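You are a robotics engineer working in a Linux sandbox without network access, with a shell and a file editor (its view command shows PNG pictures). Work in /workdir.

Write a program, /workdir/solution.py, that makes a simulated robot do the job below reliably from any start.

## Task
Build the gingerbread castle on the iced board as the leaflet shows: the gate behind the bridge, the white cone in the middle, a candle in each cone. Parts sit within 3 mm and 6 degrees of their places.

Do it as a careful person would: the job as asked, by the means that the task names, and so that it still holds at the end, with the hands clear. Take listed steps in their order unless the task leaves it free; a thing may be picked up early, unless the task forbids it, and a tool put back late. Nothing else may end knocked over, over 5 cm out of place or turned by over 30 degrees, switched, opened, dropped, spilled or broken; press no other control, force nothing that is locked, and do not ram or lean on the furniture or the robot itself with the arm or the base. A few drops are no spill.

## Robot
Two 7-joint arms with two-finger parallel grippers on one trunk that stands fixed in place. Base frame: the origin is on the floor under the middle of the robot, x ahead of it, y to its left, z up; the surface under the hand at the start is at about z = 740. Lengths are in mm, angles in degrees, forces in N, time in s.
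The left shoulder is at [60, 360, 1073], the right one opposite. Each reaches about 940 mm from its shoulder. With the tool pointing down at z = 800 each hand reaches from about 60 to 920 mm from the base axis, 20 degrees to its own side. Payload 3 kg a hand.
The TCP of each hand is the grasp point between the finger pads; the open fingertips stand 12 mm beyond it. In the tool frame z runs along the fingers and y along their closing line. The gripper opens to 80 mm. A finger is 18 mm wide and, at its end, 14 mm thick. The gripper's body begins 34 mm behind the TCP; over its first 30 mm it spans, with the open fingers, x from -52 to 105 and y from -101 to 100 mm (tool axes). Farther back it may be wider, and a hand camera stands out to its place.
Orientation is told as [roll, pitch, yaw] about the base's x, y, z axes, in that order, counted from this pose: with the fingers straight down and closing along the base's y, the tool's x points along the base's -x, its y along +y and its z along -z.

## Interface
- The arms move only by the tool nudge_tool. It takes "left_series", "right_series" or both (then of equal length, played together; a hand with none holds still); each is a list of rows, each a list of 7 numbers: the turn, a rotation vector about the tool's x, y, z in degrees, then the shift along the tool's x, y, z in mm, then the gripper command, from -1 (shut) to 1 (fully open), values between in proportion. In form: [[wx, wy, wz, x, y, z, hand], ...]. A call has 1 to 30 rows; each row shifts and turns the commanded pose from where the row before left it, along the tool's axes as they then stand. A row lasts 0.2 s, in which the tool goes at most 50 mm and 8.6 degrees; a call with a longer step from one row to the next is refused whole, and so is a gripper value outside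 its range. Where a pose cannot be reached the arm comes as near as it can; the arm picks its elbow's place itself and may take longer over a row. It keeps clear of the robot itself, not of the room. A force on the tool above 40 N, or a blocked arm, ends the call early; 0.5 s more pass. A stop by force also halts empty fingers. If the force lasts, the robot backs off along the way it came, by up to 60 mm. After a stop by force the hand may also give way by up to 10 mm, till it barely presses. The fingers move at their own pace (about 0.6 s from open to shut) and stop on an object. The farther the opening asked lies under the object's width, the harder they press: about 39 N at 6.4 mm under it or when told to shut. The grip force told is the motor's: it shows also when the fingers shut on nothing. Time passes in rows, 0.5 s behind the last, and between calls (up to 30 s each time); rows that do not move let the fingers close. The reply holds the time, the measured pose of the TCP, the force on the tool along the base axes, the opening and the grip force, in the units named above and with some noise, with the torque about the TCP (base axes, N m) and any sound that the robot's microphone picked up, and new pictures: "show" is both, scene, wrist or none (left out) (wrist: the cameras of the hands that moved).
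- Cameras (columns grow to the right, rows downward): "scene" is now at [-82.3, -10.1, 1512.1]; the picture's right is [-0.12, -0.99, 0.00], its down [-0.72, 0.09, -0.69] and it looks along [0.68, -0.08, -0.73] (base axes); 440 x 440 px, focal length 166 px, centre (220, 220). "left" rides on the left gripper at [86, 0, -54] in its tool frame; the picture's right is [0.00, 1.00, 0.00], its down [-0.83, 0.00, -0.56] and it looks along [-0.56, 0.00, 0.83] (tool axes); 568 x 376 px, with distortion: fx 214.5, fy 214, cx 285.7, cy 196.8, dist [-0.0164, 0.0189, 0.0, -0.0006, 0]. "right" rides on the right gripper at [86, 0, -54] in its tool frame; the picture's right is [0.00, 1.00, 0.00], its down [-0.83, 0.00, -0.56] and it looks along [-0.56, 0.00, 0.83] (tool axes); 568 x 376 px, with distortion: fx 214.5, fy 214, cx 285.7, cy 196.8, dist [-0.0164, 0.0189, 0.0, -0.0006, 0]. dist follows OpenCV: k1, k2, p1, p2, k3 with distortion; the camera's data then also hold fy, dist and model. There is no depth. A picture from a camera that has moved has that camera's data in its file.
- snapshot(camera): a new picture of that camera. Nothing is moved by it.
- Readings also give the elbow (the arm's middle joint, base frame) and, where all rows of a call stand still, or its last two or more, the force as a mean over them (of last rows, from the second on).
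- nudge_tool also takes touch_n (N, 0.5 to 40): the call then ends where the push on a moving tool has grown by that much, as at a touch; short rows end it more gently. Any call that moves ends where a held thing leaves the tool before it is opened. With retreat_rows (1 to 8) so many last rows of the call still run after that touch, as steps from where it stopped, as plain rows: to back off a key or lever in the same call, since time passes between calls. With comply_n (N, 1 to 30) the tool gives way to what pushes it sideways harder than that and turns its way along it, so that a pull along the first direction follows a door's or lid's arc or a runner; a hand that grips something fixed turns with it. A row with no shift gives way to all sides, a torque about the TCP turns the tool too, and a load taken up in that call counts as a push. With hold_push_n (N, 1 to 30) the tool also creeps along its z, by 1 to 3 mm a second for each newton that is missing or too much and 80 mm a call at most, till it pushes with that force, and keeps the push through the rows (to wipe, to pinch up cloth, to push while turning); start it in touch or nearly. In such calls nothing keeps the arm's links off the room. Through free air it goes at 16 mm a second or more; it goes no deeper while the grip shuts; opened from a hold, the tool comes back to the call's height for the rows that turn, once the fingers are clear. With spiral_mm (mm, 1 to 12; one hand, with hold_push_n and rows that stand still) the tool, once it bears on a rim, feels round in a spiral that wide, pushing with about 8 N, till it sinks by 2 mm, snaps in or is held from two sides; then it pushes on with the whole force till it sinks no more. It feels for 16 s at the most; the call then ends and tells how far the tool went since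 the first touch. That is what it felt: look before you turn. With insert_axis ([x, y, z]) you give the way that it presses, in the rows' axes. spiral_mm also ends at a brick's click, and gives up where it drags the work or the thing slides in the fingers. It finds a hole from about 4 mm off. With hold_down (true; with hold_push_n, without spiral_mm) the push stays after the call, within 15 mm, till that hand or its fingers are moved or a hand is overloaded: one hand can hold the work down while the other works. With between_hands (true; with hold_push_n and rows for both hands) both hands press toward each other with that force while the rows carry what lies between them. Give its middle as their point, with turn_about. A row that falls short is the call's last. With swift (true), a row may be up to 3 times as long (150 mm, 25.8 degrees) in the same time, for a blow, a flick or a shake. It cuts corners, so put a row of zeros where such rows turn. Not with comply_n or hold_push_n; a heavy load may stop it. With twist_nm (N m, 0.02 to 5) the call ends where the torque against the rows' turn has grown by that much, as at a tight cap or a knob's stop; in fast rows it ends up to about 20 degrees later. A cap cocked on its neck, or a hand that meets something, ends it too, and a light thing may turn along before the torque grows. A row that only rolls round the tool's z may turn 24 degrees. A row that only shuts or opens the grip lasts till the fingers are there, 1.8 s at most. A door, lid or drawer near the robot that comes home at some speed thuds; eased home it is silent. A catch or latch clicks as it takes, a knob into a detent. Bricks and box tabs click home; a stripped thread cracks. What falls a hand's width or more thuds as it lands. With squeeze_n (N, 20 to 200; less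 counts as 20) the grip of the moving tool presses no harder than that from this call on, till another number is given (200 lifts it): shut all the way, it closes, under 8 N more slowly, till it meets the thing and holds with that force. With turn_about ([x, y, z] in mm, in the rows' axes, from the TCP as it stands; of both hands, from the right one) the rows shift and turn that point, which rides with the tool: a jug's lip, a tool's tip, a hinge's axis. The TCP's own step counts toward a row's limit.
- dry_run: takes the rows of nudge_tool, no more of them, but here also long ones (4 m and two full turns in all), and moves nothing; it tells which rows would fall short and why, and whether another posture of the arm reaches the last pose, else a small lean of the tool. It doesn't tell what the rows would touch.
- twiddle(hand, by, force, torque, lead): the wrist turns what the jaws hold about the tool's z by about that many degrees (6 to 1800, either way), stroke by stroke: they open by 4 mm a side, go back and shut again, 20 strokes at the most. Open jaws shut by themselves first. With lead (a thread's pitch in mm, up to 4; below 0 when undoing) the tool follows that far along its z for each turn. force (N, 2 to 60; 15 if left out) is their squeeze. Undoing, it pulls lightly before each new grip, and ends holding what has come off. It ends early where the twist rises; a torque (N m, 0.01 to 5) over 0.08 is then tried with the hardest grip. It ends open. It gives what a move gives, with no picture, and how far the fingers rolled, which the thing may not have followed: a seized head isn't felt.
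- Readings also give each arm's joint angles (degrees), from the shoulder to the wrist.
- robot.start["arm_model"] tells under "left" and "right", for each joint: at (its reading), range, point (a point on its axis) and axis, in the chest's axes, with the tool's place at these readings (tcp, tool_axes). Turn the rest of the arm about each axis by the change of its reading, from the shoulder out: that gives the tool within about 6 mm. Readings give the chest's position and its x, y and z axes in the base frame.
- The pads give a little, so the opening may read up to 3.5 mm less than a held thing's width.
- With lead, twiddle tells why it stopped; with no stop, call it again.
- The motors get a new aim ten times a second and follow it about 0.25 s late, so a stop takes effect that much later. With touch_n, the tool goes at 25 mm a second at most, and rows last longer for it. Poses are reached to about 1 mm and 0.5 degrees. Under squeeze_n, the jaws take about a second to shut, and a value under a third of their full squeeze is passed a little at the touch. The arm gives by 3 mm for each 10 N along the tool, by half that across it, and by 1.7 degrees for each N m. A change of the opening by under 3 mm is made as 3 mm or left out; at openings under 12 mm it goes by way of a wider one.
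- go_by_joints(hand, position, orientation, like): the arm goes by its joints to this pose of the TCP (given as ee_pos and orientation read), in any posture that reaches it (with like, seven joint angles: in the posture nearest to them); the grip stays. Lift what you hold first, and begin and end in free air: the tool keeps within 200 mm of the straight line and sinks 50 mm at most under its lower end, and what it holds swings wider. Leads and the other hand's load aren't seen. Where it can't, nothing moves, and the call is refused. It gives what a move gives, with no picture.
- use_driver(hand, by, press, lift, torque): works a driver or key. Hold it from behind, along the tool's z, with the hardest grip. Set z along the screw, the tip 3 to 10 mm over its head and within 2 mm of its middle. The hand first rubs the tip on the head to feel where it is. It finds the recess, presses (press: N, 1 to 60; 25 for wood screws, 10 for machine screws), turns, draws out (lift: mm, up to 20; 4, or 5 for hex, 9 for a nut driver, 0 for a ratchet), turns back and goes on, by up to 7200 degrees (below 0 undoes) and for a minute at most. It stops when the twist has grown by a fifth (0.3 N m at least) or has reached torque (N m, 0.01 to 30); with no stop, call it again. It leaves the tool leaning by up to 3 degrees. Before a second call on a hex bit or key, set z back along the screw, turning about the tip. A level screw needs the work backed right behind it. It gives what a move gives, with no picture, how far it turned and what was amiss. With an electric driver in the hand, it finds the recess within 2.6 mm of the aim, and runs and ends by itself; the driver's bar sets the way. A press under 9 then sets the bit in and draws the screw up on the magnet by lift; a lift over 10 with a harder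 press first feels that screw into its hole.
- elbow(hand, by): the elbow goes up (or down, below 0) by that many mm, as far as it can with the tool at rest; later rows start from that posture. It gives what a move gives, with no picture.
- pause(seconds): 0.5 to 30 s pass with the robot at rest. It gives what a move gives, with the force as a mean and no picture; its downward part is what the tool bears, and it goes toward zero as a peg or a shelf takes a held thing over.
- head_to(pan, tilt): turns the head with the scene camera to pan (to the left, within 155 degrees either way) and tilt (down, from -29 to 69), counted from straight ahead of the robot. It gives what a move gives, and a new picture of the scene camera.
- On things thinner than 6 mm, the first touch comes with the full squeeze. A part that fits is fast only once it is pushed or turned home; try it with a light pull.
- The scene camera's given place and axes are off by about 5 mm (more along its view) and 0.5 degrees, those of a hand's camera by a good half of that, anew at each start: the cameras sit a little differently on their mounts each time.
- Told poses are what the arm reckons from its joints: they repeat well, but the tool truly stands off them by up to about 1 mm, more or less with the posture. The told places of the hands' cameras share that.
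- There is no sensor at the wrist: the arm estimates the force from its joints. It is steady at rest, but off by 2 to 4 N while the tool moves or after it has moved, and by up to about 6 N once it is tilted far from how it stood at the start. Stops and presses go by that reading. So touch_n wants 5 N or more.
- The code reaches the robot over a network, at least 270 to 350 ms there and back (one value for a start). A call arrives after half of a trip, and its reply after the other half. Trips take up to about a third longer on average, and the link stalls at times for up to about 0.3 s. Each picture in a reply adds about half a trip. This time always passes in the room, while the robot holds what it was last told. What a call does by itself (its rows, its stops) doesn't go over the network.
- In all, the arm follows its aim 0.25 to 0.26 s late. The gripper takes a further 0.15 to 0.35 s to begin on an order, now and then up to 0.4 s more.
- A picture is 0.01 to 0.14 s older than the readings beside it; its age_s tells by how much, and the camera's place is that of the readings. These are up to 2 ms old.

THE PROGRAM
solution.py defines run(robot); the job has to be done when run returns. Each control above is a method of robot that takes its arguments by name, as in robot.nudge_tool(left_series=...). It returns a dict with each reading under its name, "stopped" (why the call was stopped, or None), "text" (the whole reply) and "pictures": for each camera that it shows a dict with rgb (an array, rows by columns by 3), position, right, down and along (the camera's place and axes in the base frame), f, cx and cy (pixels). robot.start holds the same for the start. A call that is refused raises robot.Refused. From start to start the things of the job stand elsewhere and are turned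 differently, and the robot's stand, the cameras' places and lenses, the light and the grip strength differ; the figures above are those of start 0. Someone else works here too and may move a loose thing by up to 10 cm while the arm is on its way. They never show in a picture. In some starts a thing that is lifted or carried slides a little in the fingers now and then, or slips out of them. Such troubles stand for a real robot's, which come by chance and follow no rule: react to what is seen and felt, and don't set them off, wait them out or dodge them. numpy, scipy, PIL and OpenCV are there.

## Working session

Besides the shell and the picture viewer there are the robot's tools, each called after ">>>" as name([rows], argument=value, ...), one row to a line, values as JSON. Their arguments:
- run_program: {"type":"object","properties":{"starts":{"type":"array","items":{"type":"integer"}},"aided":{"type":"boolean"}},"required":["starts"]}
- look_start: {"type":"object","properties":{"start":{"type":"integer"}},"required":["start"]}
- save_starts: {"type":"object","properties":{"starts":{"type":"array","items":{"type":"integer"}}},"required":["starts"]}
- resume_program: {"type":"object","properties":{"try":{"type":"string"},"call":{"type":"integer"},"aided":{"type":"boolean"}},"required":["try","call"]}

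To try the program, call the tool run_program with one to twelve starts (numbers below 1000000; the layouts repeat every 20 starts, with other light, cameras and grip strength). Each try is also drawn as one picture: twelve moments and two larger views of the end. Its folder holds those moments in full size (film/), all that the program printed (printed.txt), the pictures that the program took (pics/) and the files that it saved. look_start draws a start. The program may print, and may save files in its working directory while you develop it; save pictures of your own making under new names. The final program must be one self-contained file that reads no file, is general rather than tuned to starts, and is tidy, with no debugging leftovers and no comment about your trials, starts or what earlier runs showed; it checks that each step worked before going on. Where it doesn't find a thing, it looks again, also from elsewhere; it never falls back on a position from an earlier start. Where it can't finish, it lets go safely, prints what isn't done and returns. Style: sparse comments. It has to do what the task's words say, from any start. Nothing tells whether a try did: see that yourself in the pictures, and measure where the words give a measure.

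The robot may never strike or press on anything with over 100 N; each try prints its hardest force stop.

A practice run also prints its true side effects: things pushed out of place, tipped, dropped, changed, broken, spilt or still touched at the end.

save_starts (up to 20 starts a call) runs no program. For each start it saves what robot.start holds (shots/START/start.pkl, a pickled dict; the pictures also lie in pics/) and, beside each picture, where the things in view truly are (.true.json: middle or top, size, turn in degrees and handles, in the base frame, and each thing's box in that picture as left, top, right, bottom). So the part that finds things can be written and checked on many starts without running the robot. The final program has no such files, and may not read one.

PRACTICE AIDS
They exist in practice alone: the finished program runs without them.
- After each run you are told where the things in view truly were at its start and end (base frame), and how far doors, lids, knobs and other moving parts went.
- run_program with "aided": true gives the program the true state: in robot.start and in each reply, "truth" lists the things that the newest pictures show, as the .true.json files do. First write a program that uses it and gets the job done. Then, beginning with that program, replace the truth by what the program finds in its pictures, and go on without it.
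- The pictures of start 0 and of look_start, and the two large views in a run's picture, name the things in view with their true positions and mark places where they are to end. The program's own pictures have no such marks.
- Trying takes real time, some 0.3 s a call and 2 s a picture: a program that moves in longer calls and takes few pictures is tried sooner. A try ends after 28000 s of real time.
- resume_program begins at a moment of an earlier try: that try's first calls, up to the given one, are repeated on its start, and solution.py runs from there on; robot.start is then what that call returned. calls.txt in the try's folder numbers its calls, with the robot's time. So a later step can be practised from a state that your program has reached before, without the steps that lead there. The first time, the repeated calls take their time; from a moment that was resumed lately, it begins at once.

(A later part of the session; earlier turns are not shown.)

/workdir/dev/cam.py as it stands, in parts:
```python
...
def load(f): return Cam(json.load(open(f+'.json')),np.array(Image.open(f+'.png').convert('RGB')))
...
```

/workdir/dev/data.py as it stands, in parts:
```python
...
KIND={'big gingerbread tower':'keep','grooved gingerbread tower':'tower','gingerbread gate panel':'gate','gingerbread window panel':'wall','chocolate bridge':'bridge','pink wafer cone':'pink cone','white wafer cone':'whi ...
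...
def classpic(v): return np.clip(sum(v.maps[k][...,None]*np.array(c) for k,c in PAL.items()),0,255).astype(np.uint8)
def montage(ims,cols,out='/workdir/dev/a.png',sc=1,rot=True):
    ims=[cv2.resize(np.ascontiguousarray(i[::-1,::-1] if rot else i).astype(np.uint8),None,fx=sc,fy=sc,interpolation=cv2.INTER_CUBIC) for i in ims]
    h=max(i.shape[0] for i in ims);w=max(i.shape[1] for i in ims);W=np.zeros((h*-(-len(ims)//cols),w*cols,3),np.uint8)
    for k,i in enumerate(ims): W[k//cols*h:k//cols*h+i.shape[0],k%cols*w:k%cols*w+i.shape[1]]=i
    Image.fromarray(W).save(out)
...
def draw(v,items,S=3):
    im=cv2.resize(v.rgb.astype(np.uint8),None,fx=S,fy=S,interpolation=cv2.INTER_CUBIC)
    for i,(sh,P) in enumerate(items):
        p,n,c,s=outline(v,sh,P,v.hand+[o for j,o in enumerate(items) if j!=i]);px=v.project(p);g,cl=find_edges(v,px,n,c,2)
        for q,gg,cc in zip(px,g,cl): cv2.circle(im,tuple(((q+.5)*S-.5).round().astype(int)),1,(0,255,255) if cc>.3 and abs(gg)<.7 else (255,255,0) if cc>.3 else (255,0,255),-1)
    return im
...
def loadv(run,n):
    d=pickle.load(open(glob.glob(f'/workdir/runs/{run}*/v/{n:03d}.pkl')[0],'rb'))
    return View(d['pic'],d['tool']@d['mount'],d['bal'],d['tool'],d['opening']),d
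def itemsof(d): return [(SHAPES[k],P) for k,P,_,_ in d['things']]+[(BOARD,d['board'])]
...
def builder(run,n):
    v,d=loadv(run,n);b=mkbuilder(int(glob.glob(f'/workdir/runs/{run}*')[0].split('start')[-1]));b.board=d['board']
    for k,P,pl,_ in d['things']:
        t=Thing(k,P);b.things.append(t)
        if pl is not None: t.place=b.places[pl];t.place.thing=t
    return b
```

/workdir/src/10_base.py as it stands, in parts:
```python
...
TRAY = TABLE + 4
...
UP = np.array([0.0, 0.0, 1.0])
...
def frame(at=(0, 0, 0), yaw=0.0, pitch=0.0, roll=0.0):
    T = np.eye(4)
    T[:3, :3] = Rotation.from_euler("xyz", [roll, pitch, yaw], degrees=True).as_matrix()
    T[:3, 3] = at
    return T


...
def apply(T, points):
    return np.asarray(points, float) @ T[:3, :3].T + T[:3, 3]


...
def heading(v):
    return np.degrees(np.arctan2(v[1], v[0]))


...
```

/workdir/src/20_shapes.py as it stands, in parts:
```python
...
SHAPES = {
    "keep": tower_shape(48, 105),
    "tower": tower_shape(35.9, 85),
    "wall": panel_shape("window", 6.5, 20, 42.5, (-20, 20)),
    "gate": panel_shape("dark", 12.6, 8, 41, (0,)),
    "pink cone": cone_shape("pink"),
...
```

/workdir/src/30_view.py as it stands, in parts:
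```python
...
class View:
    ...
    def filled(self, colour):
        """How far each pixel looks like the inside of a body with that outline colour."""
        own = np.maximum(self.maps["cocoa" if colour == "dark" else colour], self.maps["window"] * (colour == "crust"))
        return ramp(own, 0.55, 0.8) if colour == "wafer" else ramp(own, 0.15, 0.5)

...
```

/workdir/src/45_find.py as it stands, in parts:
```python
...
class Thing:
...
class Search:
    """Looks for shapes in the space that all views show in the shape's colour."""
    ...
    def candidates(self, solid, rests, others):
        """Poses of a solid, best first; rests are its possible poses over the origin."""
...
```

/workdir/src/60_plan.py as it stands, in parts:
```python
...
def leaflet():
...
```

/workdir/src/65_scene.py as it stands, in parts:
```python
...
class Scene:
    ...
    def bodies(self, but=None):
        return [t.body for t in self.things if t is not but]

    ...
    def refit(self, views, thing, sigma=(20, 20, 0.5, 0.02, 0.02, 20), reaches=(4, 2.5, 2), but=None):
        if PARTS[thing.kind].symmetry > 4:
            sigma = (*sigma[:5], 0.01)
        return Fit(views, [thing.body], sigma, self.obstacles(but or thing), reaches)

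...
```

```bash
cd /workdir && echo == 42; grep -n -B26 -A4 "slipped out" runs/013_start42/log.txt | cut -c1-200; echo == 58;  grep -n -B26 -A3 "slipped out" runs/013_start58/log.txt | cut -c1-200
```

```text
== 42
171-      fit board [ 0.4 -0.1  0.4 -0.1 -0.  -0. ] q0.78 n708 sd [0.1 0.1 0.2 0.1 0.1 0. ] T(d[ 0.1 -0.2 -0.4] yaw-94 tilt0)
172-    feel False err [ 0.5  0.2 -0.1] [ 0.3  0.1 -0.2] F [-1.2, -0.8, 1.2]
173-  look 57 right [674.6  34.6 915.2] [-0.3  0.1 -4.1] open 5.9 t=441 elb [ 287. -209. 1253.]
174-      fit panel [ 0.   0.   0.1 -0.1 -0.  -0.1] q0.82 n110 sd [0.4 0.2 0.3 0.2 0.6 0.1] T(d[ 0.2 -0.5 -0.3] yaw176 tilt0)
175-      fit board [-0.1 -0.1  0.4 -0.1 -0.   0. ] q0.75 n716 sd [0.1 0.1 0.1 0.1 0.1 0. ] T(d[ 0.1 -0.3 -0.4] yaw-94 tilt0)
176-    feel False err [-0.   0.6  0. ] [-0.2  0.1 -0.1] F [-1.2, -0.1, -0.8]
177-    near err [-0.  -0.8 -0.3] [-0.2  0.1  0.4]
178-    feel False err [ 0.2 -0.2 -0.2] [ 0.3  0.1 -0.1] F [-0.9, -0.9, -0.9]
179-  look 58 right [673.8  34.4 856.6] [-0.3  0.1 -4.1] open 14.9 t=453 elb [ 299. -201. 1230.]
180-      fit board [-0.1 -0.   0.5 -0.   0.  -0. ] q0.67 n588 sd [0.1 0.1 0.1 0.  0.1 0. ] T(d[ 0.1 -0.4 -0.5] yaw-94 tilt0)
181-PLAN 6 wall right direct cost 7.2 grasp 0 [ 0.  90.5] [ 0.  -4.3] short 15.6 0.1s
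182-  look 59 right [ 722.  -310.8  841.5] [-0.1 -0.1 90.1] open 28.1 t=462 elb [ 317. -367. 1275.]
183-      fit panel [ 0.2  0.3  0.2 -0.   0.  -0.2] q0.86 n206 sd [0.4 0.1 0.3 0.  0.  0.1] T(d[-0.5 -0.  -0.1] yaw-90 tilt0)
184-      fit panel [ 0.7  0.3 -0.   0.   0.  -0.2] q0.88 n206 sd [0.8 0.1 0.5 0.  0.  0.1] T(d[-0.4 -0.6  0.1] yaw-90 tilt0)
185-    feel False err [-0.1  1.1  0.2] [-0.4  0.4  0.2] F [0.4, -0.6, -0.6]
186-  look 60 right [ 721.4 -309.1  802.4] [ 0.4  0.4 90.1] open 28.1 t=466 elb [ 331. -365. 1255.]
187-      fit panel [-0.  -0.2  0.3  0.  -0.   0.1] q0.69 n202 sd [0.4 0.1 0.3 0.  0.  0.1] T(d[-0.6  0.  -0.4] yaw-90 tilt0)
188-      fit panel [-0.5 -0.2  0.4  0.  -0.   0.1] q0.69 n201 sd [0.9 0.1 0.4 0.  0.  0.1] T(d[-0.6  0.5 -0.5] yaw-90 tilt0)
189-  look 61 right [665.5 -88.8 960.7] [ 0.   0.2 -4.1] open 5.2 t=477 elb [ 257. -278. 1320.]
190-    SLID wall [  1.3  -0.  -18.9  -0.1  -1.1  -0.1]
191-      fit panel [ 0. -0.  0. -0. -0. -0.] q0.87 n88 sd [0.3 0.3 0.3 0.2 0.6 0.2] T(d[ 0.6 -0.2  0.2] yaw176 tilt0)
192-      fit board [ 0.2  0.2  0.  -0.  -0.  -0. ] q0.76 n768 sd [0.1 0.1 0.2 0.1 0.1 0.1] T(d[-0.  -0.2 -0.1] yaw-94 tilt0)
193-    feel False err [ 0.1 -0.3 -0.1] [-0.1  0.2  0.1] F [-1.7, -1.3, -2.0]
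194-  look 62 right [666.3 -89.4 933.9] [ 0.   1.7 -4.2] open 5.2 t=481 elb [ 269. -274. 1309.]
195-      fit panel [-0.1  0.  -0.  -0.  -0.  -0. ] q0.83 n68 sd [0.5 0.3 0.4 0.2 0.6 0.3] T(d[-0.  -0.8  0. ] yaw176 tilt1)
196-      fit board [-0.1  0.   0.  -0.1 -0.  -0. ] q0.75 n782 sd [0.1 0.1 0.2 0.1 0.1 0. ] T(d[-0.  -0.3 -0. ] yaw-94 tilt0)
197:TROUBLE the wall has slipped out of the hand call 227
198-    SLIP call 227 [666.5 -89.4 926.8] [ 0.   1.7 -4.2] t=483 stopped in row 2 (right hand): the held thing left the tool; the commanded pose is now the measured one []
199-  look 63 right [ 569.3 -132.   953.2] [ 0.1 -5.  24.3] open 79.9 t=487 elb [ 179. -313. 1373.]
200-  look 64 right [664.3 -97.7 959.4] [ 0.  20.  83.7] open 79.9 t=492 elb [ 280. -265. 1295.]
201-  look 65 right [631.  -64.4 954.6] [ -0.2   9.8 -35.6] open 79.9 t=498 elb [ 251. -269. 1322.]
== 58
151-      fit panel [0.1 0.1 0.1 0.  0.  0. ] q0.75 n197 sd [0.4 0.1 0.4 0.  0.  0.1] T(d[-0.7 -0.5 -0.2] yaw-91 tilt0)
152-      fit panel [0.4 0.1 0.1 0.  0.  0. ] q0.75 n198 sd [0.4 0.1 0.5 0.  0.  0.1] T(d[-0.7 -0.7 -0.3] yaw-91 tilt0)
153-  look 51 right [ 663.4 -140.7  959.3] [-0.   0.1 10.7] open 6.0 t=384 elb [ 254. -313. 1331.]
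154-      fit panel [-0.2  0.1 -0.   0.1 -0.1 -0. ] q0.89 n131 sd [0.4 0.2 0.3 0.1 0.5 0.1] T(d[-0.9  0.5 -0.1] yaw-169 tilt0)
155-      fit board [-0.3 -0.2  0.6  0.   0.   0. ] q0.77 n683 sd [0.1 0.1 0.2 0.1 0.1 0.1] T(d[-0.6 -0.2 -0.6] yaw-79 tilt0)
156-    feel False err [-0.3 -0.1 -0.2] [ 0.   0.1 -0.1] F [-1.0, -1.0, -0.7]
157-  look 52 right [ 661.5 -140.   915.8] [-0.   0.1 10.7] open 6.0 t=389 elb [ 269. -310. 1319.]
158-      fit panel [-0.1  0.1 -0.1  0.  -0.1 -0.1] q0.89 n113 sd [0.4 0.2 0.3 0.2 0.5 0.1] T(d[-1.  -0.2 -0.6] yaw-169 tilt0)
159-      fit board [-0.1 -0.1  0.7  0.   0.  -0. ] q0.72 n717 sd [0.1 0.1 0.1 0.1 0.1 0. ] T(d[-0.4 -0.2 -0.7] yaw-79 tilt0)
160-    feel False err [-0.1 -0.3  0.1] [ 0.1  0.1 -0.1] F [-0.5, -0.3, 0.4]
161-    near err [ 0.1 -0.2  0. ] [ 0.   0.1 -0.1]
162-    feel False err [0.7 0.4 1. ] [-0.3 -0.6 -0.1] F [-0.8, -0.2, -0.7]
163-  look 53 right [ 662.  -139.7  856.2] [ 0.3 -0.6 10.7] open 14.9 t=402 elb [ 292. -304. 1296.]
164-      fit board [0.4 0.2 0.8 0.  0.  0.1] q0.64 n567 sd [0.1 0.1 0.1 0.  0.  0. ] T(d[-0.7  0.1 -0.8] yaw-79 tilt0)
165-PLAN 8 wall right direct cost 7.1 grasp 0 [ 0.  88.6] [-0.  10.7] short 15.6 0.1s
166-  look 54 right [ 738.1 -373.2  842.5] [ 0.2  0.3 88.6] open 28.1 t=412 elb [ 322. -395. 1264.]
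167-      fit panel [ 0.3  0.2  0.3  0.   0.  -0.1] q0.86 n204 sd [0.4 0.1 0.4 0.  0.  0.1] T(d[-0.7  0.6 -0.2] yaw-91 tilt0)
168-      fit panel [ 1.1  0.2  0.   0.   0.  -0.1] q0.85 n204 sd [0.6 0.1 0.4 0.  0.  0.1] T(d[-0.7 -0.1  0.1] yaw-91 tilt0)
169-    feel False err [ 0.1  0.9 -0.2] [ 0.4 -0.2 -0.1] F [0.3, 0.3, -0.5]
170-  look 55 right [ 737.8 -371.1  802.2] [-0.4 -0.2 88.6] open 28.1 t=415 elb [ 335. -396. 1245.]
171-      fit panel [-0.   0.2  0.1 -0.   0.   0.1] q0.75 n197 sd [0.4 0.1 0.3 0.  0.  0.1] T(d[-0.5  0.7 -0.3] yaw-91 tilt0)
172-      fit panel [-0.7  0.2  0.3  0.  -0.   0.1] q0.74 n197 sd [0.9 0.1 0.4 0.  0.  0.1] T(d[-0.5  1.3 -0.5] yaw-91 tilt0)
173-  look 56 right [639.7 -17.9 960.7] [ 0.2 -0.1 11. ] open 5.0 t=425 elb [ 259. -264. 1313.]
174-    SLID wall [  0.9   0.1 -18.5   0.   -0.7  -0.1]
175-      fit panel [-0.  -0.   0.1  0.  -0.  -0. ] q0.89 n87 sd [0.3 0.2 0.3 0.2 0.5 0.2] T(d[-0.4 -0.2 -0.4] yaw-169 tilt0)
176-      fit board [-0.2 -0.3  0.5 -0.  -0.  -0. ] q0.73 n768 sd [0.1 0.1 0.2 0.1 0.1 0.1] T(d[-0.4 -0.  -0.5] yaw-79 tilt0)
177:TROUBLE the wall has slipped out of the hand call 206
178-    SLIP call 206 [639.9 -17.9 934. ] [ 0.   0.5 10.5] t=429 stopped in row 6 (right hand): the held thing left the tool; the commanded pose is now the measured one []
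179-  look 57 right [549.1 -71.6 952.7] [ 0.3 -4.9 30.4] open 79.7 t=433 elb [ 184. -302. 1370.]
180-  look 58 right [639.1 -25.4 960.1] [-0.1 20.3 90.7] open 79.7 t=438 elb [ 279. -245. 1286.]
```

```bash
cd /workdir && for s in 43 46 49 50 51 52; do echo "== $s"; awk '/PLAN 9 bridge/{f=1} /PLAN 1[0-4]/{f=0} f' runs/013_start$s/log.txt | grep -E "PLAN|look|bridge|TROUB" | cut -c1-150 | sed 's/elb.*//; s/sd \[[^]]*\]//' | head -14; done; cat dev/show.py
```

```text
== 43
PLAN 9 bridge left direct cost 17.1 grasp 20 [-20.    2.5] [-20.  -80.4] short 3.6 0.6s
  look 67 left [599.3 224.8 821.7] [ -0.  -19.9   2.5] open 47.1 t=503 
      fit bridge [-0.   0.  -0.4 -0.  -0.   0. ] q0.74 n89  
      fit bridge [-0.1  0.4 -0.6 -0.   0.   0.1] q0.76 n89  
  look 68 left [598.2 222.9 761. ] [ -0.  -19.9   2.5] open 47.1 t=507 
      fit bridge [0. 0. 0. 0. 0. 0.] q0.00 n0  
      fit bridge [0. 0. 0. 0. 0. 0.] q0.00 n0  
  look 69 left [599.6 -22.8 920.1] [  0.1 -19.8 -80.8] open 29.0 t=519 
    SLID bridge [ 0.3 -1.1 -1.7 -5.8 -0.1  0.1]
      fit bridge [ 0.1  0.  -0.  -0.  -0.   0.1] q0.52 n57  
  look 70 left [600.3 -21.5 788.9] [  0.6 -25.9 -80.4] open 29.0 t=525 
      fit bridge [-0.  -0.1 -0.2  0.1  0.   0. ] q0.26 n57  
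  look 71 left [599.3 -22.  800. ] [  0.2 -25.8 -80.2] open 37.2 t=535 
  look 72 right [ 555.3 -138.5  977.5] [-0.2 -0.1 24.1] open 80.1 t=546 
== 46
PLAN 9 bridge left direct cost 17.4 grasp 20 [-20.    3.4] [-20.  -14.6] short 3.6 0.7s
  look 67 left [557.4 292.9 822. ] [  0.2 -19.8   3.6] open 47.0 t=527 
      fit bridge [ 0.1  0.2 -0.1  0.  -0.  -0. ] q0.76 n90  
      fit bridge [ 0.1  0.7 -0.4  0.  -0.  -0. ] q0.78 n90  
  look 68 left [557.6 292.2 762. ] [  0.1 -20.3   3.1] open 47.0 t=532 
      fit bridge [0. 0. 0. 0. 0. 0.] q0.00 n0  
      fit bridge [0. 0. 0. 0. 0. 0.] q0.00 n0  
  look 69 left [480.8 -10.2 919.9] [ -0.2 -20.4 -14.4] open 29.2 t=544 
    SLID bridge [ 0.1 -1.2 -1.  -5.  -0.   0.1]
      fit bridge [ 0.  0.  0. -0. -0.  0.] q0.46 n58  
  look 70 left [479.8  -9.8 789.8] [  0.  -25.2 -14.4] open 29.2 t=549 
TROUBLE the bridge is not seen in the hand call 266
  look 71 left [480.2 -10.8 920.1] [ -0.1 -25.6 -14.5] open 29.2 t=555 
      fit bridge [ 0.2  0.   0.  -0.  -0.   0.1] q0.52 n58  
== 49
PLAN 9 bridge left direct cost 17.4 grasp 20 [-20.    2.6] [-20.   -3.1] short 3.6 0.7s
  look 74 left [594.2 287.8 822.9] [  0.4 -20.    2.4] open 47.0 t=556 
      fit bridge [-0.2  0.3 -0.1  0.  -0.   0.1] q0.71 n89  
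      fit bridge [-0.3  1.1 -0.5 -0.  -0.   0.3] q0.76 n89  
  look 75 left [592.6 286.  761.7] [ -0.2 -19.9   2.6] open 47.0 t=561 
      fit bridge [0. 0. 0. 0. 0. 0.] q0.00 n0  
      fit bridge [0. 0. 0. 0. 0. 0.] q0.00 n0  
  look 76 left [534.5  -4.6 919.3] [  0.3 -19.8  -2.9] open 28.9 t=571 
    SLID bridge [ 0.   0.9 -5.   0.1  0.  -0. ]
      fit bridge [-0.  0. -0. -0.  0. -0.] q0.51 n61  
  look 77 left [531.7  -3.  792.6] [ -0.2 -19.7  -3.1] open 28.9 t=577 
    SLID bridge [-0.2  0.1  3.2 -0.6  0.  -0.1]
      fit bridge [-0.1  0.   0.  -0.  -0.  -0. ] q0.34 n59  
  look 78 left [531.4  -2.8 799.6] [ -0.2 -20.4  -2.7] open 37.0 t=586 
== 50
PLAN 9 bridge left direct cost 17.5 grasp 20 [-20.   -9.6] [-20.1  -0. ] short 3.6 0.6s
  look 67 left [650.4 302.4 822.5] [  0.3 -20.1  -9.9] open 47.0 t=517 
      fit bridge [ 0.1  0.1 -0.3 -0.   0.   0. ] q0.74 n89  
      fit bridge [ 0.1  0.6 -0.6 -0.   0.   0. ] q0.76 n89  
  look 68 left [649.5 301.7 761.9] [ -0.2 -20.1  -9.2] open 47.0 t=522 
      fit bridge [0. 0. 0. 0. 0. 0.] q0.00 n0  
      fit bridge [0. 0. 0. 0. 0. 0.] q0.00 n0  
  look 69 left [556.6 -12.4 918.1] [ -0.1 -20.2  -0.2] open 29.0 t=533 
    SLID bridge [ 0.1  1.3 -0.2  2.6  0.   0. ]
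      fit bridge [ 0.1  0.  -0.   0.   0.   0. ] q0.43 n59  
  look 70 left [556.6 -11.9 788.3] [  0.1 -17.4  -0.1] open 29.0 t=539 
      fit bridge [-0.2 -0.   0.1 -0.  -0.  -0.1] q0.31 n59  
  look 71 left [556.9 -11.8 799.9] [  0.1 -17.4  -0.1] open 37.0 t=548 
  look 72 right [592.2 -45.1 979. ] [ 0.   0.  30.5] open 79.8 t=559 
== 51
PLAN 9 bridge left direct cost 17.5 grasp 20 [-20.    1.9] [-20.  -10.9] short 3.6 1.0s
  look 67 left [592.  208.2 822.8] [ -0.3 -20.2   1.9] open 47.0 t=532 
      fit bridge [ 0.2  0.  -0.4 -0.  -0.   0. ] q0.77 n90  
      fit bridge [ 0.3  0.3 -0.6 -0.  -0.   0.1] q0.78 n90  
  look 68 left [592.1 207.7 761.8] [ -0.2 -19.7   1.9] open 47.0 t=538 
      fit bridge [0. 0. 0. 0. 0. 0.] q0.00 n0  
      fit bridge [0. 0. 0. 0. 0. 0.] q0.00 n0  
  look 69 left [534.7 -73.9 919. ] [  0.4 -19.9 -10.9] open 29.0 t=547 
    SLID bridge [-0.1 -0.3 -3.5 -2.   0.  -0.1]
      fit bridge [-0.1 -0.  -0.   0.  -0.  -0. ] q0.44 n61  
  look 70 left [533.4 -73.5 791.7] [  0.2 -22.  -11.1] open 29.0 t=553 
      fit bridge [ 0.1  0.  -0.   0.   0.   0. ] q0.23 n61  
  look 71 left [533.1 -73.1 799.9] [  0.1 -21.9 -11.1] open 37.0 t=563 
  look 72 right [ 565.  -118.9  978.9] [-0.2  0.  25.3] open 80.0 t=574 
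== 52
PLAN 9 bridge left direct cost 17.2 grasp 20 [-20.    3.4] [-20.1   7.5] short 3.6 0.6s
  look 67 left [591.4 327.3 821.9] [  0.  -20.    3.5] open 46.9 t=519 
      fit bridge [ 1.1 -0.2 -0.6 -0.   0.   0.3] q0.66 n90  T(d[-0.   1.5  0.5] yaw-87 tilt0)
      fit bridge [ 1.5 -0.4 -0.5 -0.  -0.  -0.4] q0.69 n90  T(d[0.1 1.9 0.5] yaw-87 tilt0)
  look 68 left [591.  326.8 761.8] [  0.  -20.    3.5] open 46.9 t=524 
      fit bridge [0. 0. 0. 0. 0. 0.] q0.00 n0  T(d[-0.   1.5  0.5] yaw-87 tilt0)
      fit bridge [0. 0. 0. 0. 0. 0.] q0.00 n0  T(d[-0.   1.5  0.5] yaw-87 tilt0)
  look 69 left [520.1   4.  920. ] [ -0.1 -20.2   7.4] open 29.0 t=536 
      fit bridge [-0.1 -0.   0.1  0.1 -0.  -0. ] q0.40 n61  T(d[-0.1  1.   1.3] yaw-82 tilt0)
  look 70 left [520.1   3.1 787.9] [  0.  -20.1   7.5] open 29.0 t=542 
      fit bridge [-0.1  0.   0.  -0.  -0.  -0. ] q0.35 n61  T(d[0.8 0.8 1.4] yaw-82 tilt0)
  look 71 left [518.7   3.5 800.2] [ -0.  -20.1   7. ] open 37.3 t=551 
  look 72 left [553.4  48.2 976.9] [  0.2   0.  -32.1] open 79.9 t=559 
  look 73 left [613.7  49.2 986.8] [  0.   10.  -97.2] open 79.9 t=564 
# show.py run cols scale n1 n2 ... [-r raw] [-c class]
exec(open('/workdir/dev/data.py').read())
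a=sys.argv[1:];ims=[];S=float(a[2])
for n in a[3:]:
    if n[0]=='-': continue
    run,n=(n.split(':') if ':' in n else (a[0],n));v,d=loadv(run,int(n))
    ims.append(cv2.resize(classpic(v) if '-c' in a else v.rgb,None,fx=S,fy=S,interpolation=cv2.INTER_CUBIC).clip(0,255) if '-r' in a or '-c' in a else draw(v,itemsof(d),S))
montage(ims,int(a[1]))
```

```bash
cd /workdir && cat > dev/t.py <<'EOF'
exec(open('/workdir/dev/data.py').read())
ims=[]
for run,ns in (('013_start46',(67,68,69,70)),('013_start52',(67,68,69,70)),('013_start49',(75,76,77,78))):
    for n in ns:
        v,d=loadv(run,n);im=draw(v,itemsof(d),2)
        ims.append(im[2*130:2*350,2*175:2*395])
montage(ims,4)
EOF
python3 dev/t.py
```

```text
(no output)
```

View /workdir/dev/a.png

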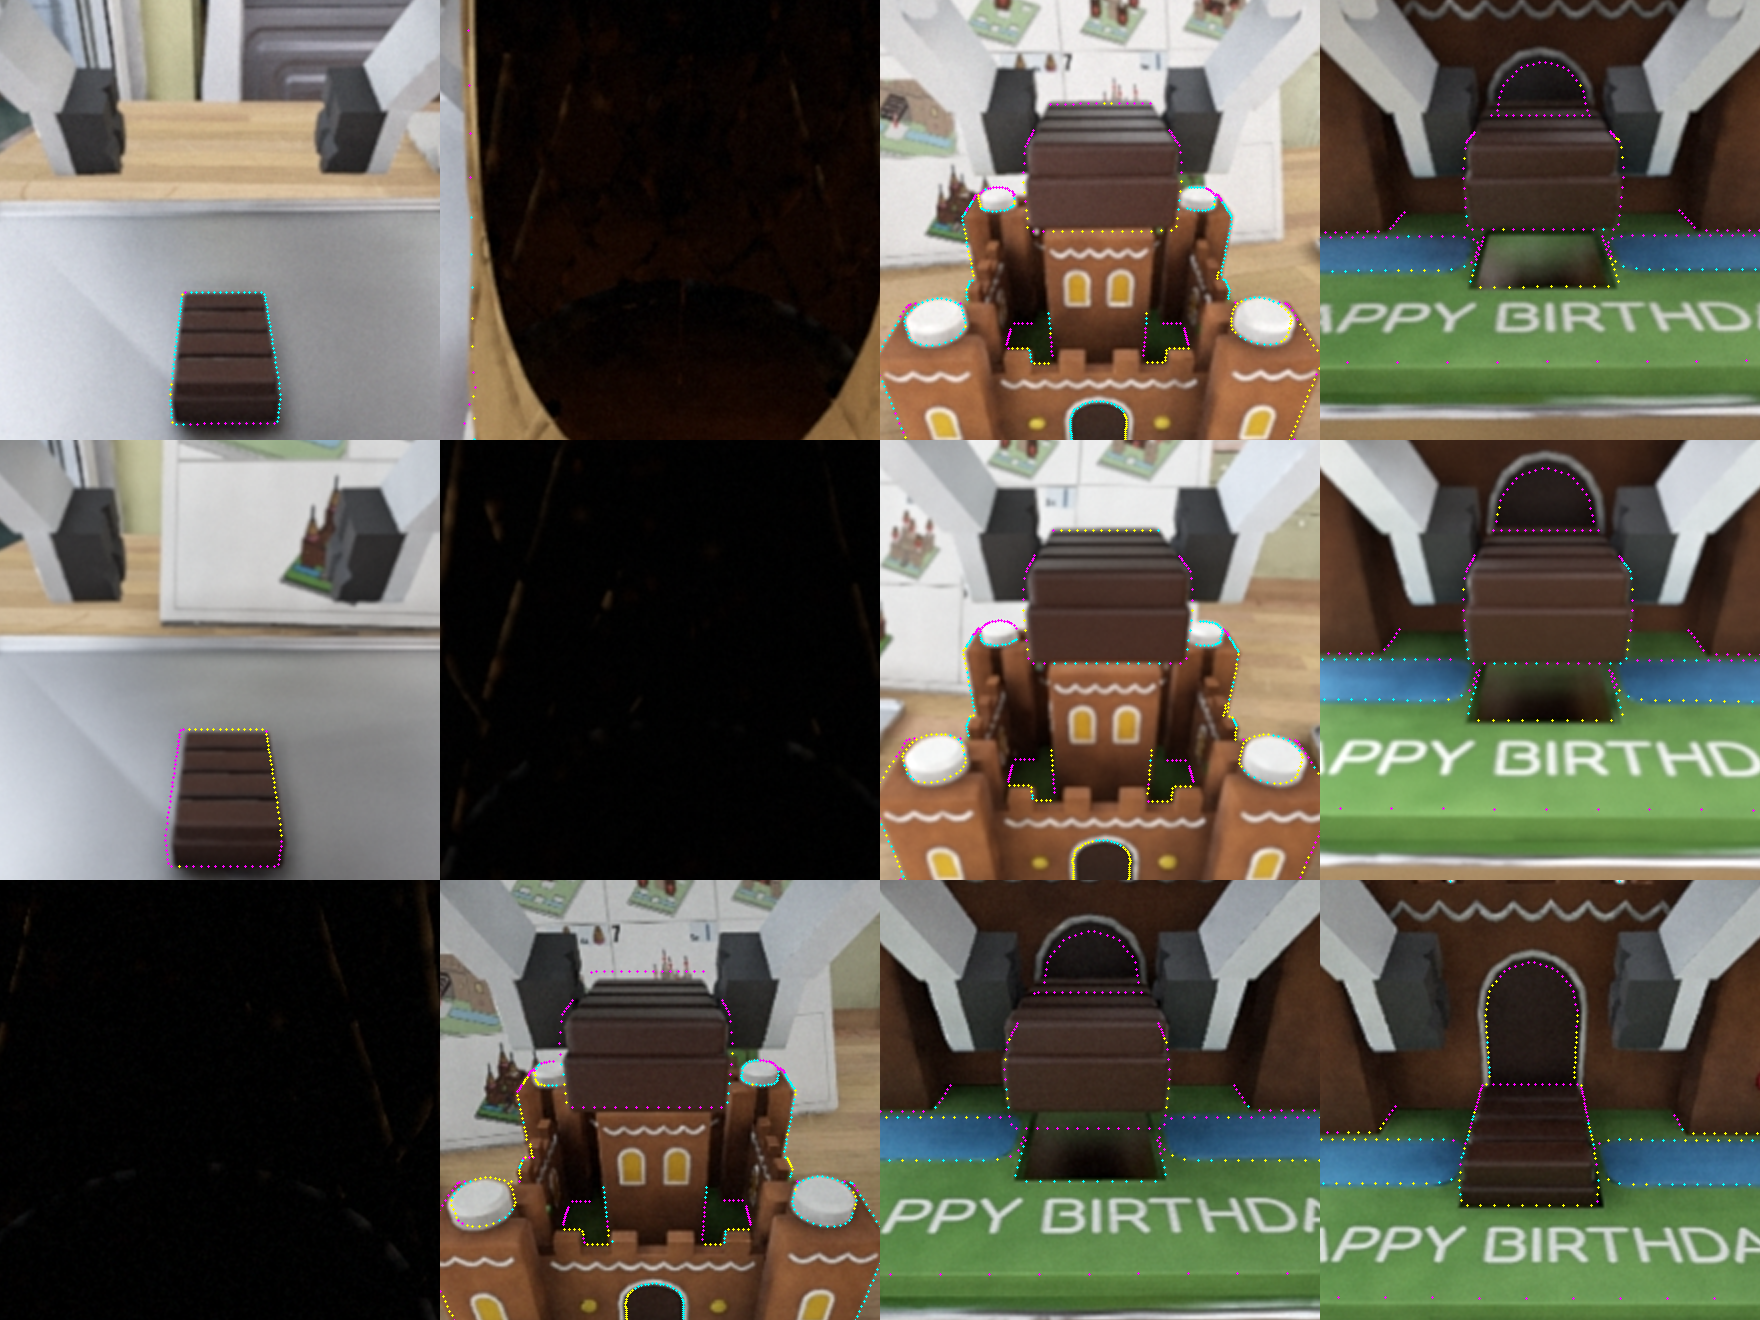

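```bash
cd /workdir && cat > dev/t.py <<'EOF'
exec(open('/workdir/dev/data.py').read())
pls=leaflet()
for run in sorted(glob.glob('/workdir/runs/013*')):
    seq=collections.defaultdict(list)
    for f in sorted(glob.glob(run+'/v/*.pkl'))[90:]:
        d=pickle.load(open(f,'rb'));n=int(f[-7:-4])
        T=d['truth'] or []
        B=[frame([*t['centre'][:2],758],t['yaw'])@frame([0,22,0]) for t in T if KIND.get(t['name'])=='board'] or [d['board']]
        for t in T:
            if KIND.get(t['name'])=='candle':
                for j in range(15,20+1):
                    if j<len(pls) and pls[j].kind=='candle':
                        e=np.array(t['centre'])-apply(B[0]@pls[j].pose,(0,0,28))
                        if np.linalg.norm(e[:2])<8 and e[2]<40:
                            s='%d,%d,%d/%g'%(*e.round(),t['tilt'])
                            if not seq[j] or seq[j][-1][1]!=s: seq[j].append((n,s))
    print(run[-2:])
    for j in sorted(seq): print('  ',j,' '.join('%d:%s'%x for x in seq[j]))
EOF
python3 dev/t.py | cut -c1-170; awk '/PLAN 17 candle/{f=1} /PLAN 1[5689]/{f=0} f' runs/013_start49/log.txt | cut -c1-170 | sed 's/elb.*//; s/sd \[[^]]*\]//' | head -24
```

```text
41
   15 111:2,1,27/0 112:0,0,0/0
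   16 121:0,0,27/1 122:0,-1,27/1 123:0,0,0/0
   17 116:0,1,27/0 117:0,0,0/0
42
43
   16 125:1,1,27/0 126:0,0,0/0
   18 110:-2,0,27/0 111:-1,0,0/0
   19 130:-1,0,27/0 131:0,1,0/0
45
46
   15 108:0,0,27/0 109:0,-1,0/0
   16 125:1,0,0/0
   17 123:1,1,26/0 124:0,1,0/0
   19 128:1,1,27/0 129:-1,-2,0/5 136:0,-1,29/3 137:-1,-1,29/3 138:-1,-1,29/4 139:0,-2,29/4 140:0,-1,0/0
49
   15 127:1,-1,27/0 128:-1,0,0/5 150:1,0,23/2 151:1,1,19/2 152:1,1,0/0
   17 122:0,0,25/0 123:-2,0,0/5 145:0,0,26/2 146:-1,0,0/0
   18 117:0,0,26/2 118:0,-1,0/0
50
   15 111:0,0,26/0 112:0,-1,0/0
   18 106:0,0,26/0 107:0,1,0/0
   19 126:-1,0,26/0 127:0,0,0/0
51
   16 125:-1,0,27/0 126:0,0,0/0
   17 110:0,0,26/0 111:0,1,0/0
   19 130:-1,0,25/0 131:-2,-2,0/5 138:-1,0,25/0 139:-2,-2,0/5 146:-1,-1,29/3 147:-3,-1,29/3 148:0,-2,29/3 149:-1,-1,0/0
52
   15 116:0,-1,27/0 117:-1,0,0/0
   16 111:1,-2,26/0 112:0,-1,0/0
   17 106:1,0,27/0 107:0,0,0/0
55
   15 111:-2,1,27/0 112:-2,0,0/0
   16 116:-1,0,27/0 117:-1,0,0/0
   17 123:-1,1,0/0
   18 106:-2,0,26/0 107:-1,1,0/0
56
58
PLAN 17 candle right direct cost 0.0 grasp 0 [ 0. 45.] [-0.  71.7] short 0.0 0.7s
  look 119 right [ 497.3 -380.1  830.5] [ 0.2 -0.1 45.1] open 24.0 t=910 
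      fit candle [ 0.  -0.3  0.   0.   0.  -0. ] q0.57 n82  T(d[-0.   0.5 -0. ] yaw-88 tilt0)
      fit candle [ 0.8 -0.4  0.  -0.   0.  -0. ] q0.58 n82  T(d[-0.6  0.  -0. ] yaw-88 tilt0)
    feel False err [-0.   0.3 -0.1] [ 0.1  0.2 -0.1] F [-0.8, -2.0, 2.8]
  look 120 right [ 496.8 -380.3  777.1] [-0.1  0.2 45.1] open 24.0 t=914 
      fit candle [-0.  -0.1 -0.   0.  -0.  -0. ] q0.56 n80  T(d[-0.1  0.6 -0. ] yaw-88 tilt0)
      fit candle [-0.4 -0.1 -0.  -0.  -0.  -0. ] q0.54 n80  T(d[ 0.2  0.9 -0. ] yaw-88 tilt0)
  look 121 right [682.8 -74.9 999.3] [ 0.   0.1 71.7] open 6.0 t=924 
      fit candle [ 0.  -0.   0.  -0.1 -0.  -0. ] q0.70 n44  T(d[ 0.2  0.9 -0.3] yaw-61 tilt0)
      fit board [-0.   0.1 -0.2  0.  -0.   0.1] q0.60 n1157  T(d[-0.4 -0.1  0.2] yaw-93 tilt0)
    feel False err [ 0.1 -0.2 -0.4] [-0.  -0.1 -0.2] F [-1.3, -2.5, 2.1]
  look 122 right [682.9 -74.5 931.5] [ 0.   0.1 72.1] open 6.0 t=929 
      fit candle [ 0.  0.  0. -0. -0. -0.] q0.75 n44  T(d[ 0.1  0.5 -0.5] yaw-61 tilt0)
      fit board [-0.5  0.2  0.2  0.  -0.   0.1] q0.56 n1030  T(d[-0.7 -0.6 -0.2] yaw-93 tilt0)
    feel False err [ 0.   0.6 -0.2] [ 0.1  0.4 -0.1] F [0.1, -1.4, 2.5]
    near err [ 0.  -0.3 -0.1] [-0.  -0.2 -0.1]
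    feel False err [ 0.4 -0.2  1.5] [-0.  -0.1  0.4] F [-0.8, -0.5, 5.3]
  look 123 right [683.2 -73.1 962. ] [ 0.   0.1 71.6] open 20.0 t=940 
      fit board [ 0.2 -0.2  0.1  0.  -0.  -0. ] q0.56 n1186  T(d[-0.5 -0.4 -0.1] yaw-93 tilt0)
PLAN 17 candle right direct cost 0.3 grasp 0 [-2.4 71.9] [ 0.  71.8] short 0.0 0.2s
  look 142 right [679.8 -76.2 973.6] [-4.  -2.4 71.8] open 24.0 t=1090 
      fit candle [-0.   0.2 -0.  -0.  -0.   0. ] q0.62 n77  T(d[  1.2   0.9 -12.2] yaw-62 tilt5)
      fit candle [-0.5  0.2 -0.  -0.  -0.   0. ] q0.58 n77  T(d[  1.3   1.3 -12.2] yaw-62 tilt5)
```

```bash
cd /workdir && grep -n -B9 -A2 "hand met" runs/013_start56/log.txt | cut -c1-220; head -32 runs/013_start45/log.txt | cut -c1-330; python3 dev/show.py 013_start45 3 1 10 11 12 013_start56:84 013_start56:85 013_start56:86 -r
```

```text
275-    feel True err [ 0.3 -0.3  1.3] [-0.3  0.2 -0.1] F [0.9, 1.3, 1.6]
276-  look 85 left [578.4  79.5 919. ] [  0.3   0.2 -69.9] open 46.2 t=659 elb [ 212.  269. 1347.]
277-      fit board [ 0.1  0.   0.7  0.  -0.  -0.1] q0.62 n849 sd [0.1 0.1 0.1 0.1 0.1 0.1] T(d[-0.4 -0.3 -0.6] yaw-85 tilt0)
278-PLAN 11 pink cone left direct cost 0.0 grasp 0 [  0. -60.] [ -0. -85.] short 0.0 0.3s
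279-  look 86 left [417.6 356.3 825.7] [ -0.    0.4 -60. ] open 52.2 t=666 elb [ 156.  353. 1385.]
280-      fit pink cone [ 0.3  0.3  0.2 -0.   0.  -0. ] q0.69 n131 sd [0.3 0.1 0.4 0.  0.  0. ] T(d[-0.8  0.3  0.2] yaw-90 tilt0)
281-      fit pink cone [ 0.4  0.3  0.  -0.  -0.  -0. ] q0.69 n131 sd [0.4 0.2 0.5 0.  0.  0. ] T(d[-0.9  0.4  0.4] yaw-90 tilt0)
282-    stop left stopped in row 14 (left hand): touch [] [0.6, 0.9, -1.2] t=670 [417.4 355.3 762.6] open 52.2
283-    feel True err [-0.4 -0.4  0.4] [ 0.3 -0.1  0. ] F [0.6, 0.9, -1.2]
284:TROUBLE the hand met something on its way to the pink cone call 326
285-TROUBLE a place to look at is out of reach call 326
286-TROUBLE a place to look at is out of reach call 326
  look 1 right [567.9 -95.2 898.6] [ -0.1  -5.  -37.5] open 79.9 t=8 elb [ 217. -286. 1350.]
  look 2 right [ 537.9 -163.9  893.2] [ -0.1 -15.1  22.1] open 79.9 t=12 elb [ 184. -326. 1373.]
  look 3 right [ 608.1 -192.5  897.5] [ 0.1 -5.  82.2] open 79.9 t=18 elb [ 231. -326. 1349.]
      fit board [-2.4  0.4 -0.  -0.   0.   0.2] q0.88 n1705 sd [0.1 0.1 0.2 0.  0.  0.1] T(d[-0.2 -0.4  0. ] yaw-84 tilt0) lens [ 1.8  0.3  1.1 -0.2 -0.1  0.2]
  look 4 right [ 512.2 -428.8  953.1] [ 0.1 -5.1 -8.2] open 79.9 t=24 elb [ 103. -370. 1397.]
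  look 5 right [ 611.3 -451.2  959.3] [-0.1 19.9 51. ] open 79.9 t=29 elb [ 223. -369. 1356.]
  look 6 right [ 600.4 -405.   955.3] [ -0.2  10.1 -68.9] open 79.9 t=36 elb [ 194. -379. 1370.]
  search 4.0s [('wall', 574, -433, 744, 91, 0), ('wall', 632, -431, 744, 91, 0), ('wall', 748, -428, 744, 91, 0), ('gate', 690, -430, 744, 91, 0), ('candle', 507, -395, 744, 0, 0), ('candle', 506, -355, 744, 0, 0), ('candle', 510, -475, 744, 0, 0), ('candle', 511, -515, 744, 0, 0), ('candle', 508, -435, 744, 0, 0)] unsure []
  look 7 left [ 557.8 -149.7  897. ] [-0.1 -4.8 18.7] open 79.9 t=51 elb [ 238.  168. 1268.]
  look 8 left [552.7 -74.  893.9] [  0.1 -14.9 -41.2] open 79.9 t=57 elb [ 223.  221. 1320.]
  look 9 left [628.5 -69.3 898.4] [   0.1   -5.  -101.4] open 79.9 t=63 elb [ 272.  208. 1269.]
      fit board [ 3.3  0.3 -0.2  0.  -0.   0.3] q0.87 n1701 sd [0.1 0.1 0.2 0.  0.  0.1] T(d[-0.8 -1.   0.2] yaw-84 tilt0) lens [-0.1  1.  -1.6 -0.1  0.1 -0. ]
  look 10 left [517.5 217.  953.4] [  0.1  -4.9 -17.4] open 79.9 t=68 elb [ 122.  346. 1393.]
  look 11 left [615.3 193.5 959.8] [ -0.   19.9 -77.3] open 79.9 t=73 elb [ 218.  274. 1345.]
  look 12 left [585.5 157.6 955. ] [ 0.1 10.1 42.6] open 79.9 t=81 elb [ 200.  301. 1362.]
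  search 3.5s [('tower', 655, 90, 744, 96, 0), ('tower', 735, 99, 744, -83, 0), ('tower', 719, 181, 744, 93, 0), ('tower', 634, 268, 744, 6, 0), ('pink cone', 558, 260, 744, 0, 0), ('pink cone', 485, 251, 744, 0, 0), ('pink cone', 580, 81, 744, 0, 0), ('pink cone', 496, 161, 744, 0, 0), ('white cone', 569, 170, 744, 0, 0), ('bri
  look 13 left [582.7 229.6 914. ] [  0.   -5.1 -62.1] open 79.9 t=90 elb [ 195.  327. 1369.]
  search 3.9s [('tower', 656, 90, 744, 96, 0), ('tower', 735, 99, 744, -83, 0), ('tower', 719, 181, 744, 93, 0), ('tower', 714, 278, 744, -82, 0), ('pink cone', 485, 250, 744, 0, 0), ('pink cone', 579, 80, 744, 0, 0), ('pink cone', 558, 259, 744, 0, 0), ('pink cone', 496, 161, 744, 0, 0), ('white cone', 569, 170, 744, 0, 0), ('b
  look 14 right [ 519.3 -168.8  953. ] [ 0.  -5.1 22.7] open 79.9 t=101 elb [ 133. -329. 1390.]
  look 15 right [ 615.5 -137.2  959. ] [ 0.4 20.1 82.6] open 79.9 t=106 elb [ 245. -295. 1334.]
  look 16 right [ 583.1 -103.5  954. ] [ -0.1  10.  -37.6] open 79.9 t=112 elb [ 216. -299. 1353.]
  search 0.4s [] unsure []
  look 17 right [ 513.1 -428.8  953.8] [-0.2 -4.9 -8.6] open 79.9 t=118 elb [ 105. -365. 1396.]
  look 18 right [ 611.1 -450.9  959.6] [ 0.  20.1 51.5] open 79.9 t=123 elb [ 223. -378. 1356.]
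  look 19 right [ 601.4 -404.5  954.8] [  0.2  10.1 -68.8] open 79.9 t=129 elb [ 195. -376. 1370.]
  search 0.4s [] unsure []
  look 20 left [516.8 217.2 953. ] [  0.4  -5.1 -17.3] open 79.9 t=138 elb [ 121.  343. 1393.]
  look 21 left [614.9 194.5 958.8] [  0.   19.9 -77.6] open 79.9 t=142 elb [ 224.  291. 1346.]
  look 22 left [585.8 156.5 955.6] [-0.1 10.4 42.8] open 79.9 t=148 elb [ 199.  297. 1362.]
  search 0.5s [] unsure []
TROUBLE not found: keep call 57
  look 23 right [ 519.4 -169.   953.3] [ 0.1 -5.  22.6] open 79.9 t=156 elb [ 133. -329. 1390.]
```

View /workdir/dev/a.png

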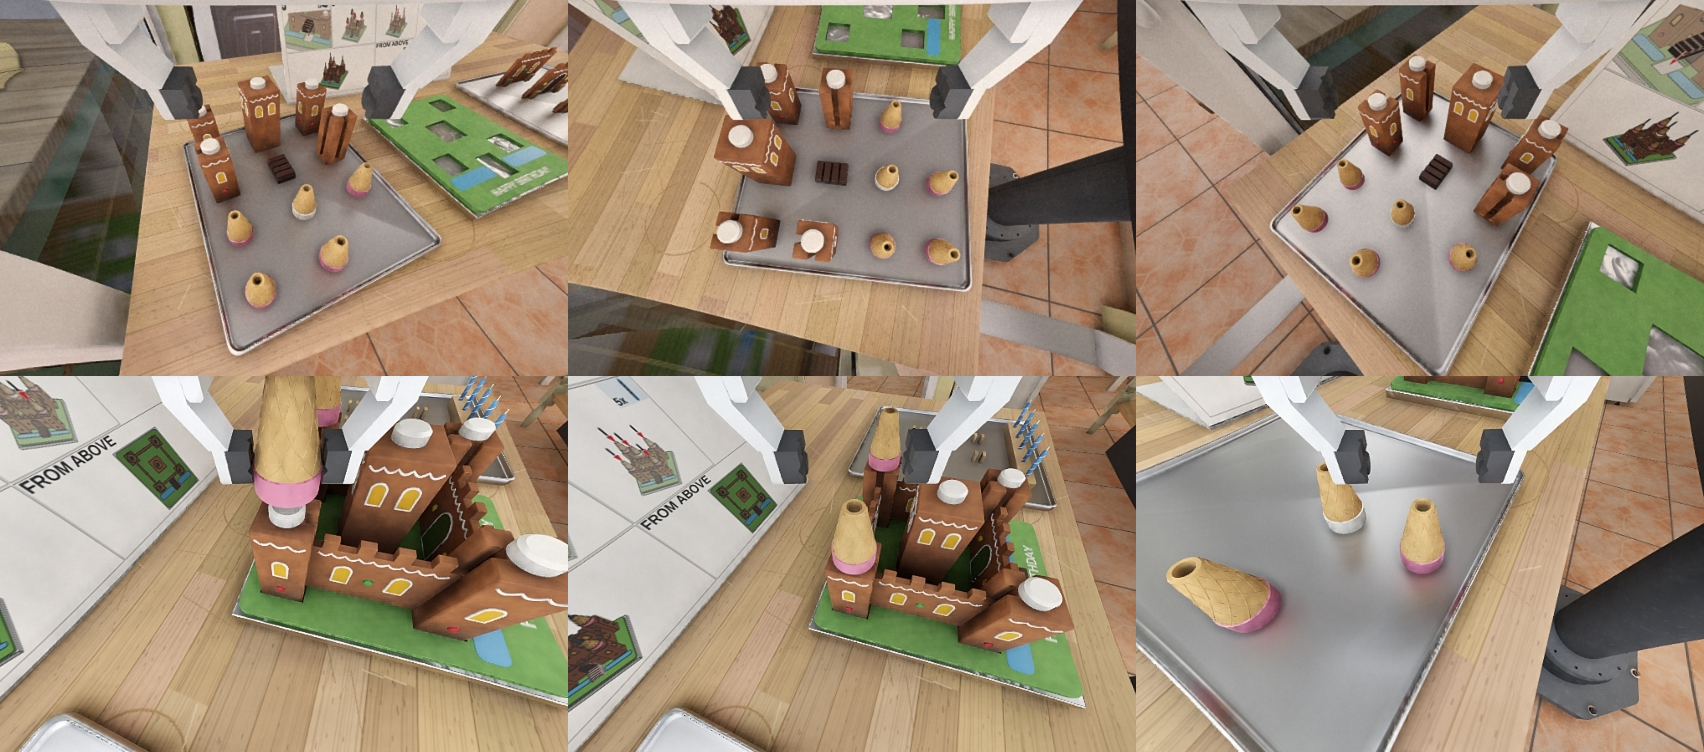

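```bash
cd /workdir && cat > dev/t.py <<'EOF'
exec(open('/workdir/dev/data.py').read())
run='013_start45';b=builder(run,10);vs=[loadv(run,n)[0] for n in (10,11,12)]
sp=Search(vs,b.centre+(0,315,0),220);sh=SHAPES['keep']
for P in sp.candidates(sh.solids[0],[frame(UP*TRAY,y) for y in range(0,90,6)],b.bodies()):
    f=b.refit(vs,Thing('keep',P));print(P[:2,3],heading(P[:,0]),f.shift,f.share,f.support,f.extent)
f=b.refit(vs,Thing('keep',frame((725,188,744),7)));print(f.shift,f.share)
print(vs[0].balance)
montage([classpic(v) for v in vs]+[np.dstack([v.filled('crust')*255]*3) for v in vs],3)
EOF
python3 dev/t.py
```

```text
[710.84 187.96] 36.0 [ 5.33 -1.15  0.05  0.    0.    0.08] 0.2307938459704813 94.09544514394084 404.70344091399954
[656.84  89.96] 0.0 [ 5.52 -3.65  0.09 -0.    0.   10.81] 0.1870867165399574 79.28597444025492 420.7926449648352
[732.84  97.96] 0.0 [-1.36 -4.42  0.01  0.    0.    3.79] 0.1544356143552512 59.08008127693404 379.5547722498193
[704.84 277.96] 0.0 [-2.65  0.86  0.    0.    0.   11.95] 0.1349712150126848 49.534763262243054 364.00242535112176
[636.84 269.96] 0.0 [ 3.41  5.51  0.02 -0.    0.    6.46] 0.17685073683704505 71.687882954912 402.35812424104915
[-0.13  0.98  0.3  -0.    0.   -0.18] 0.8760088527514311
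(array([ 0.03, -0.05]), np.float32(117.666664))
```

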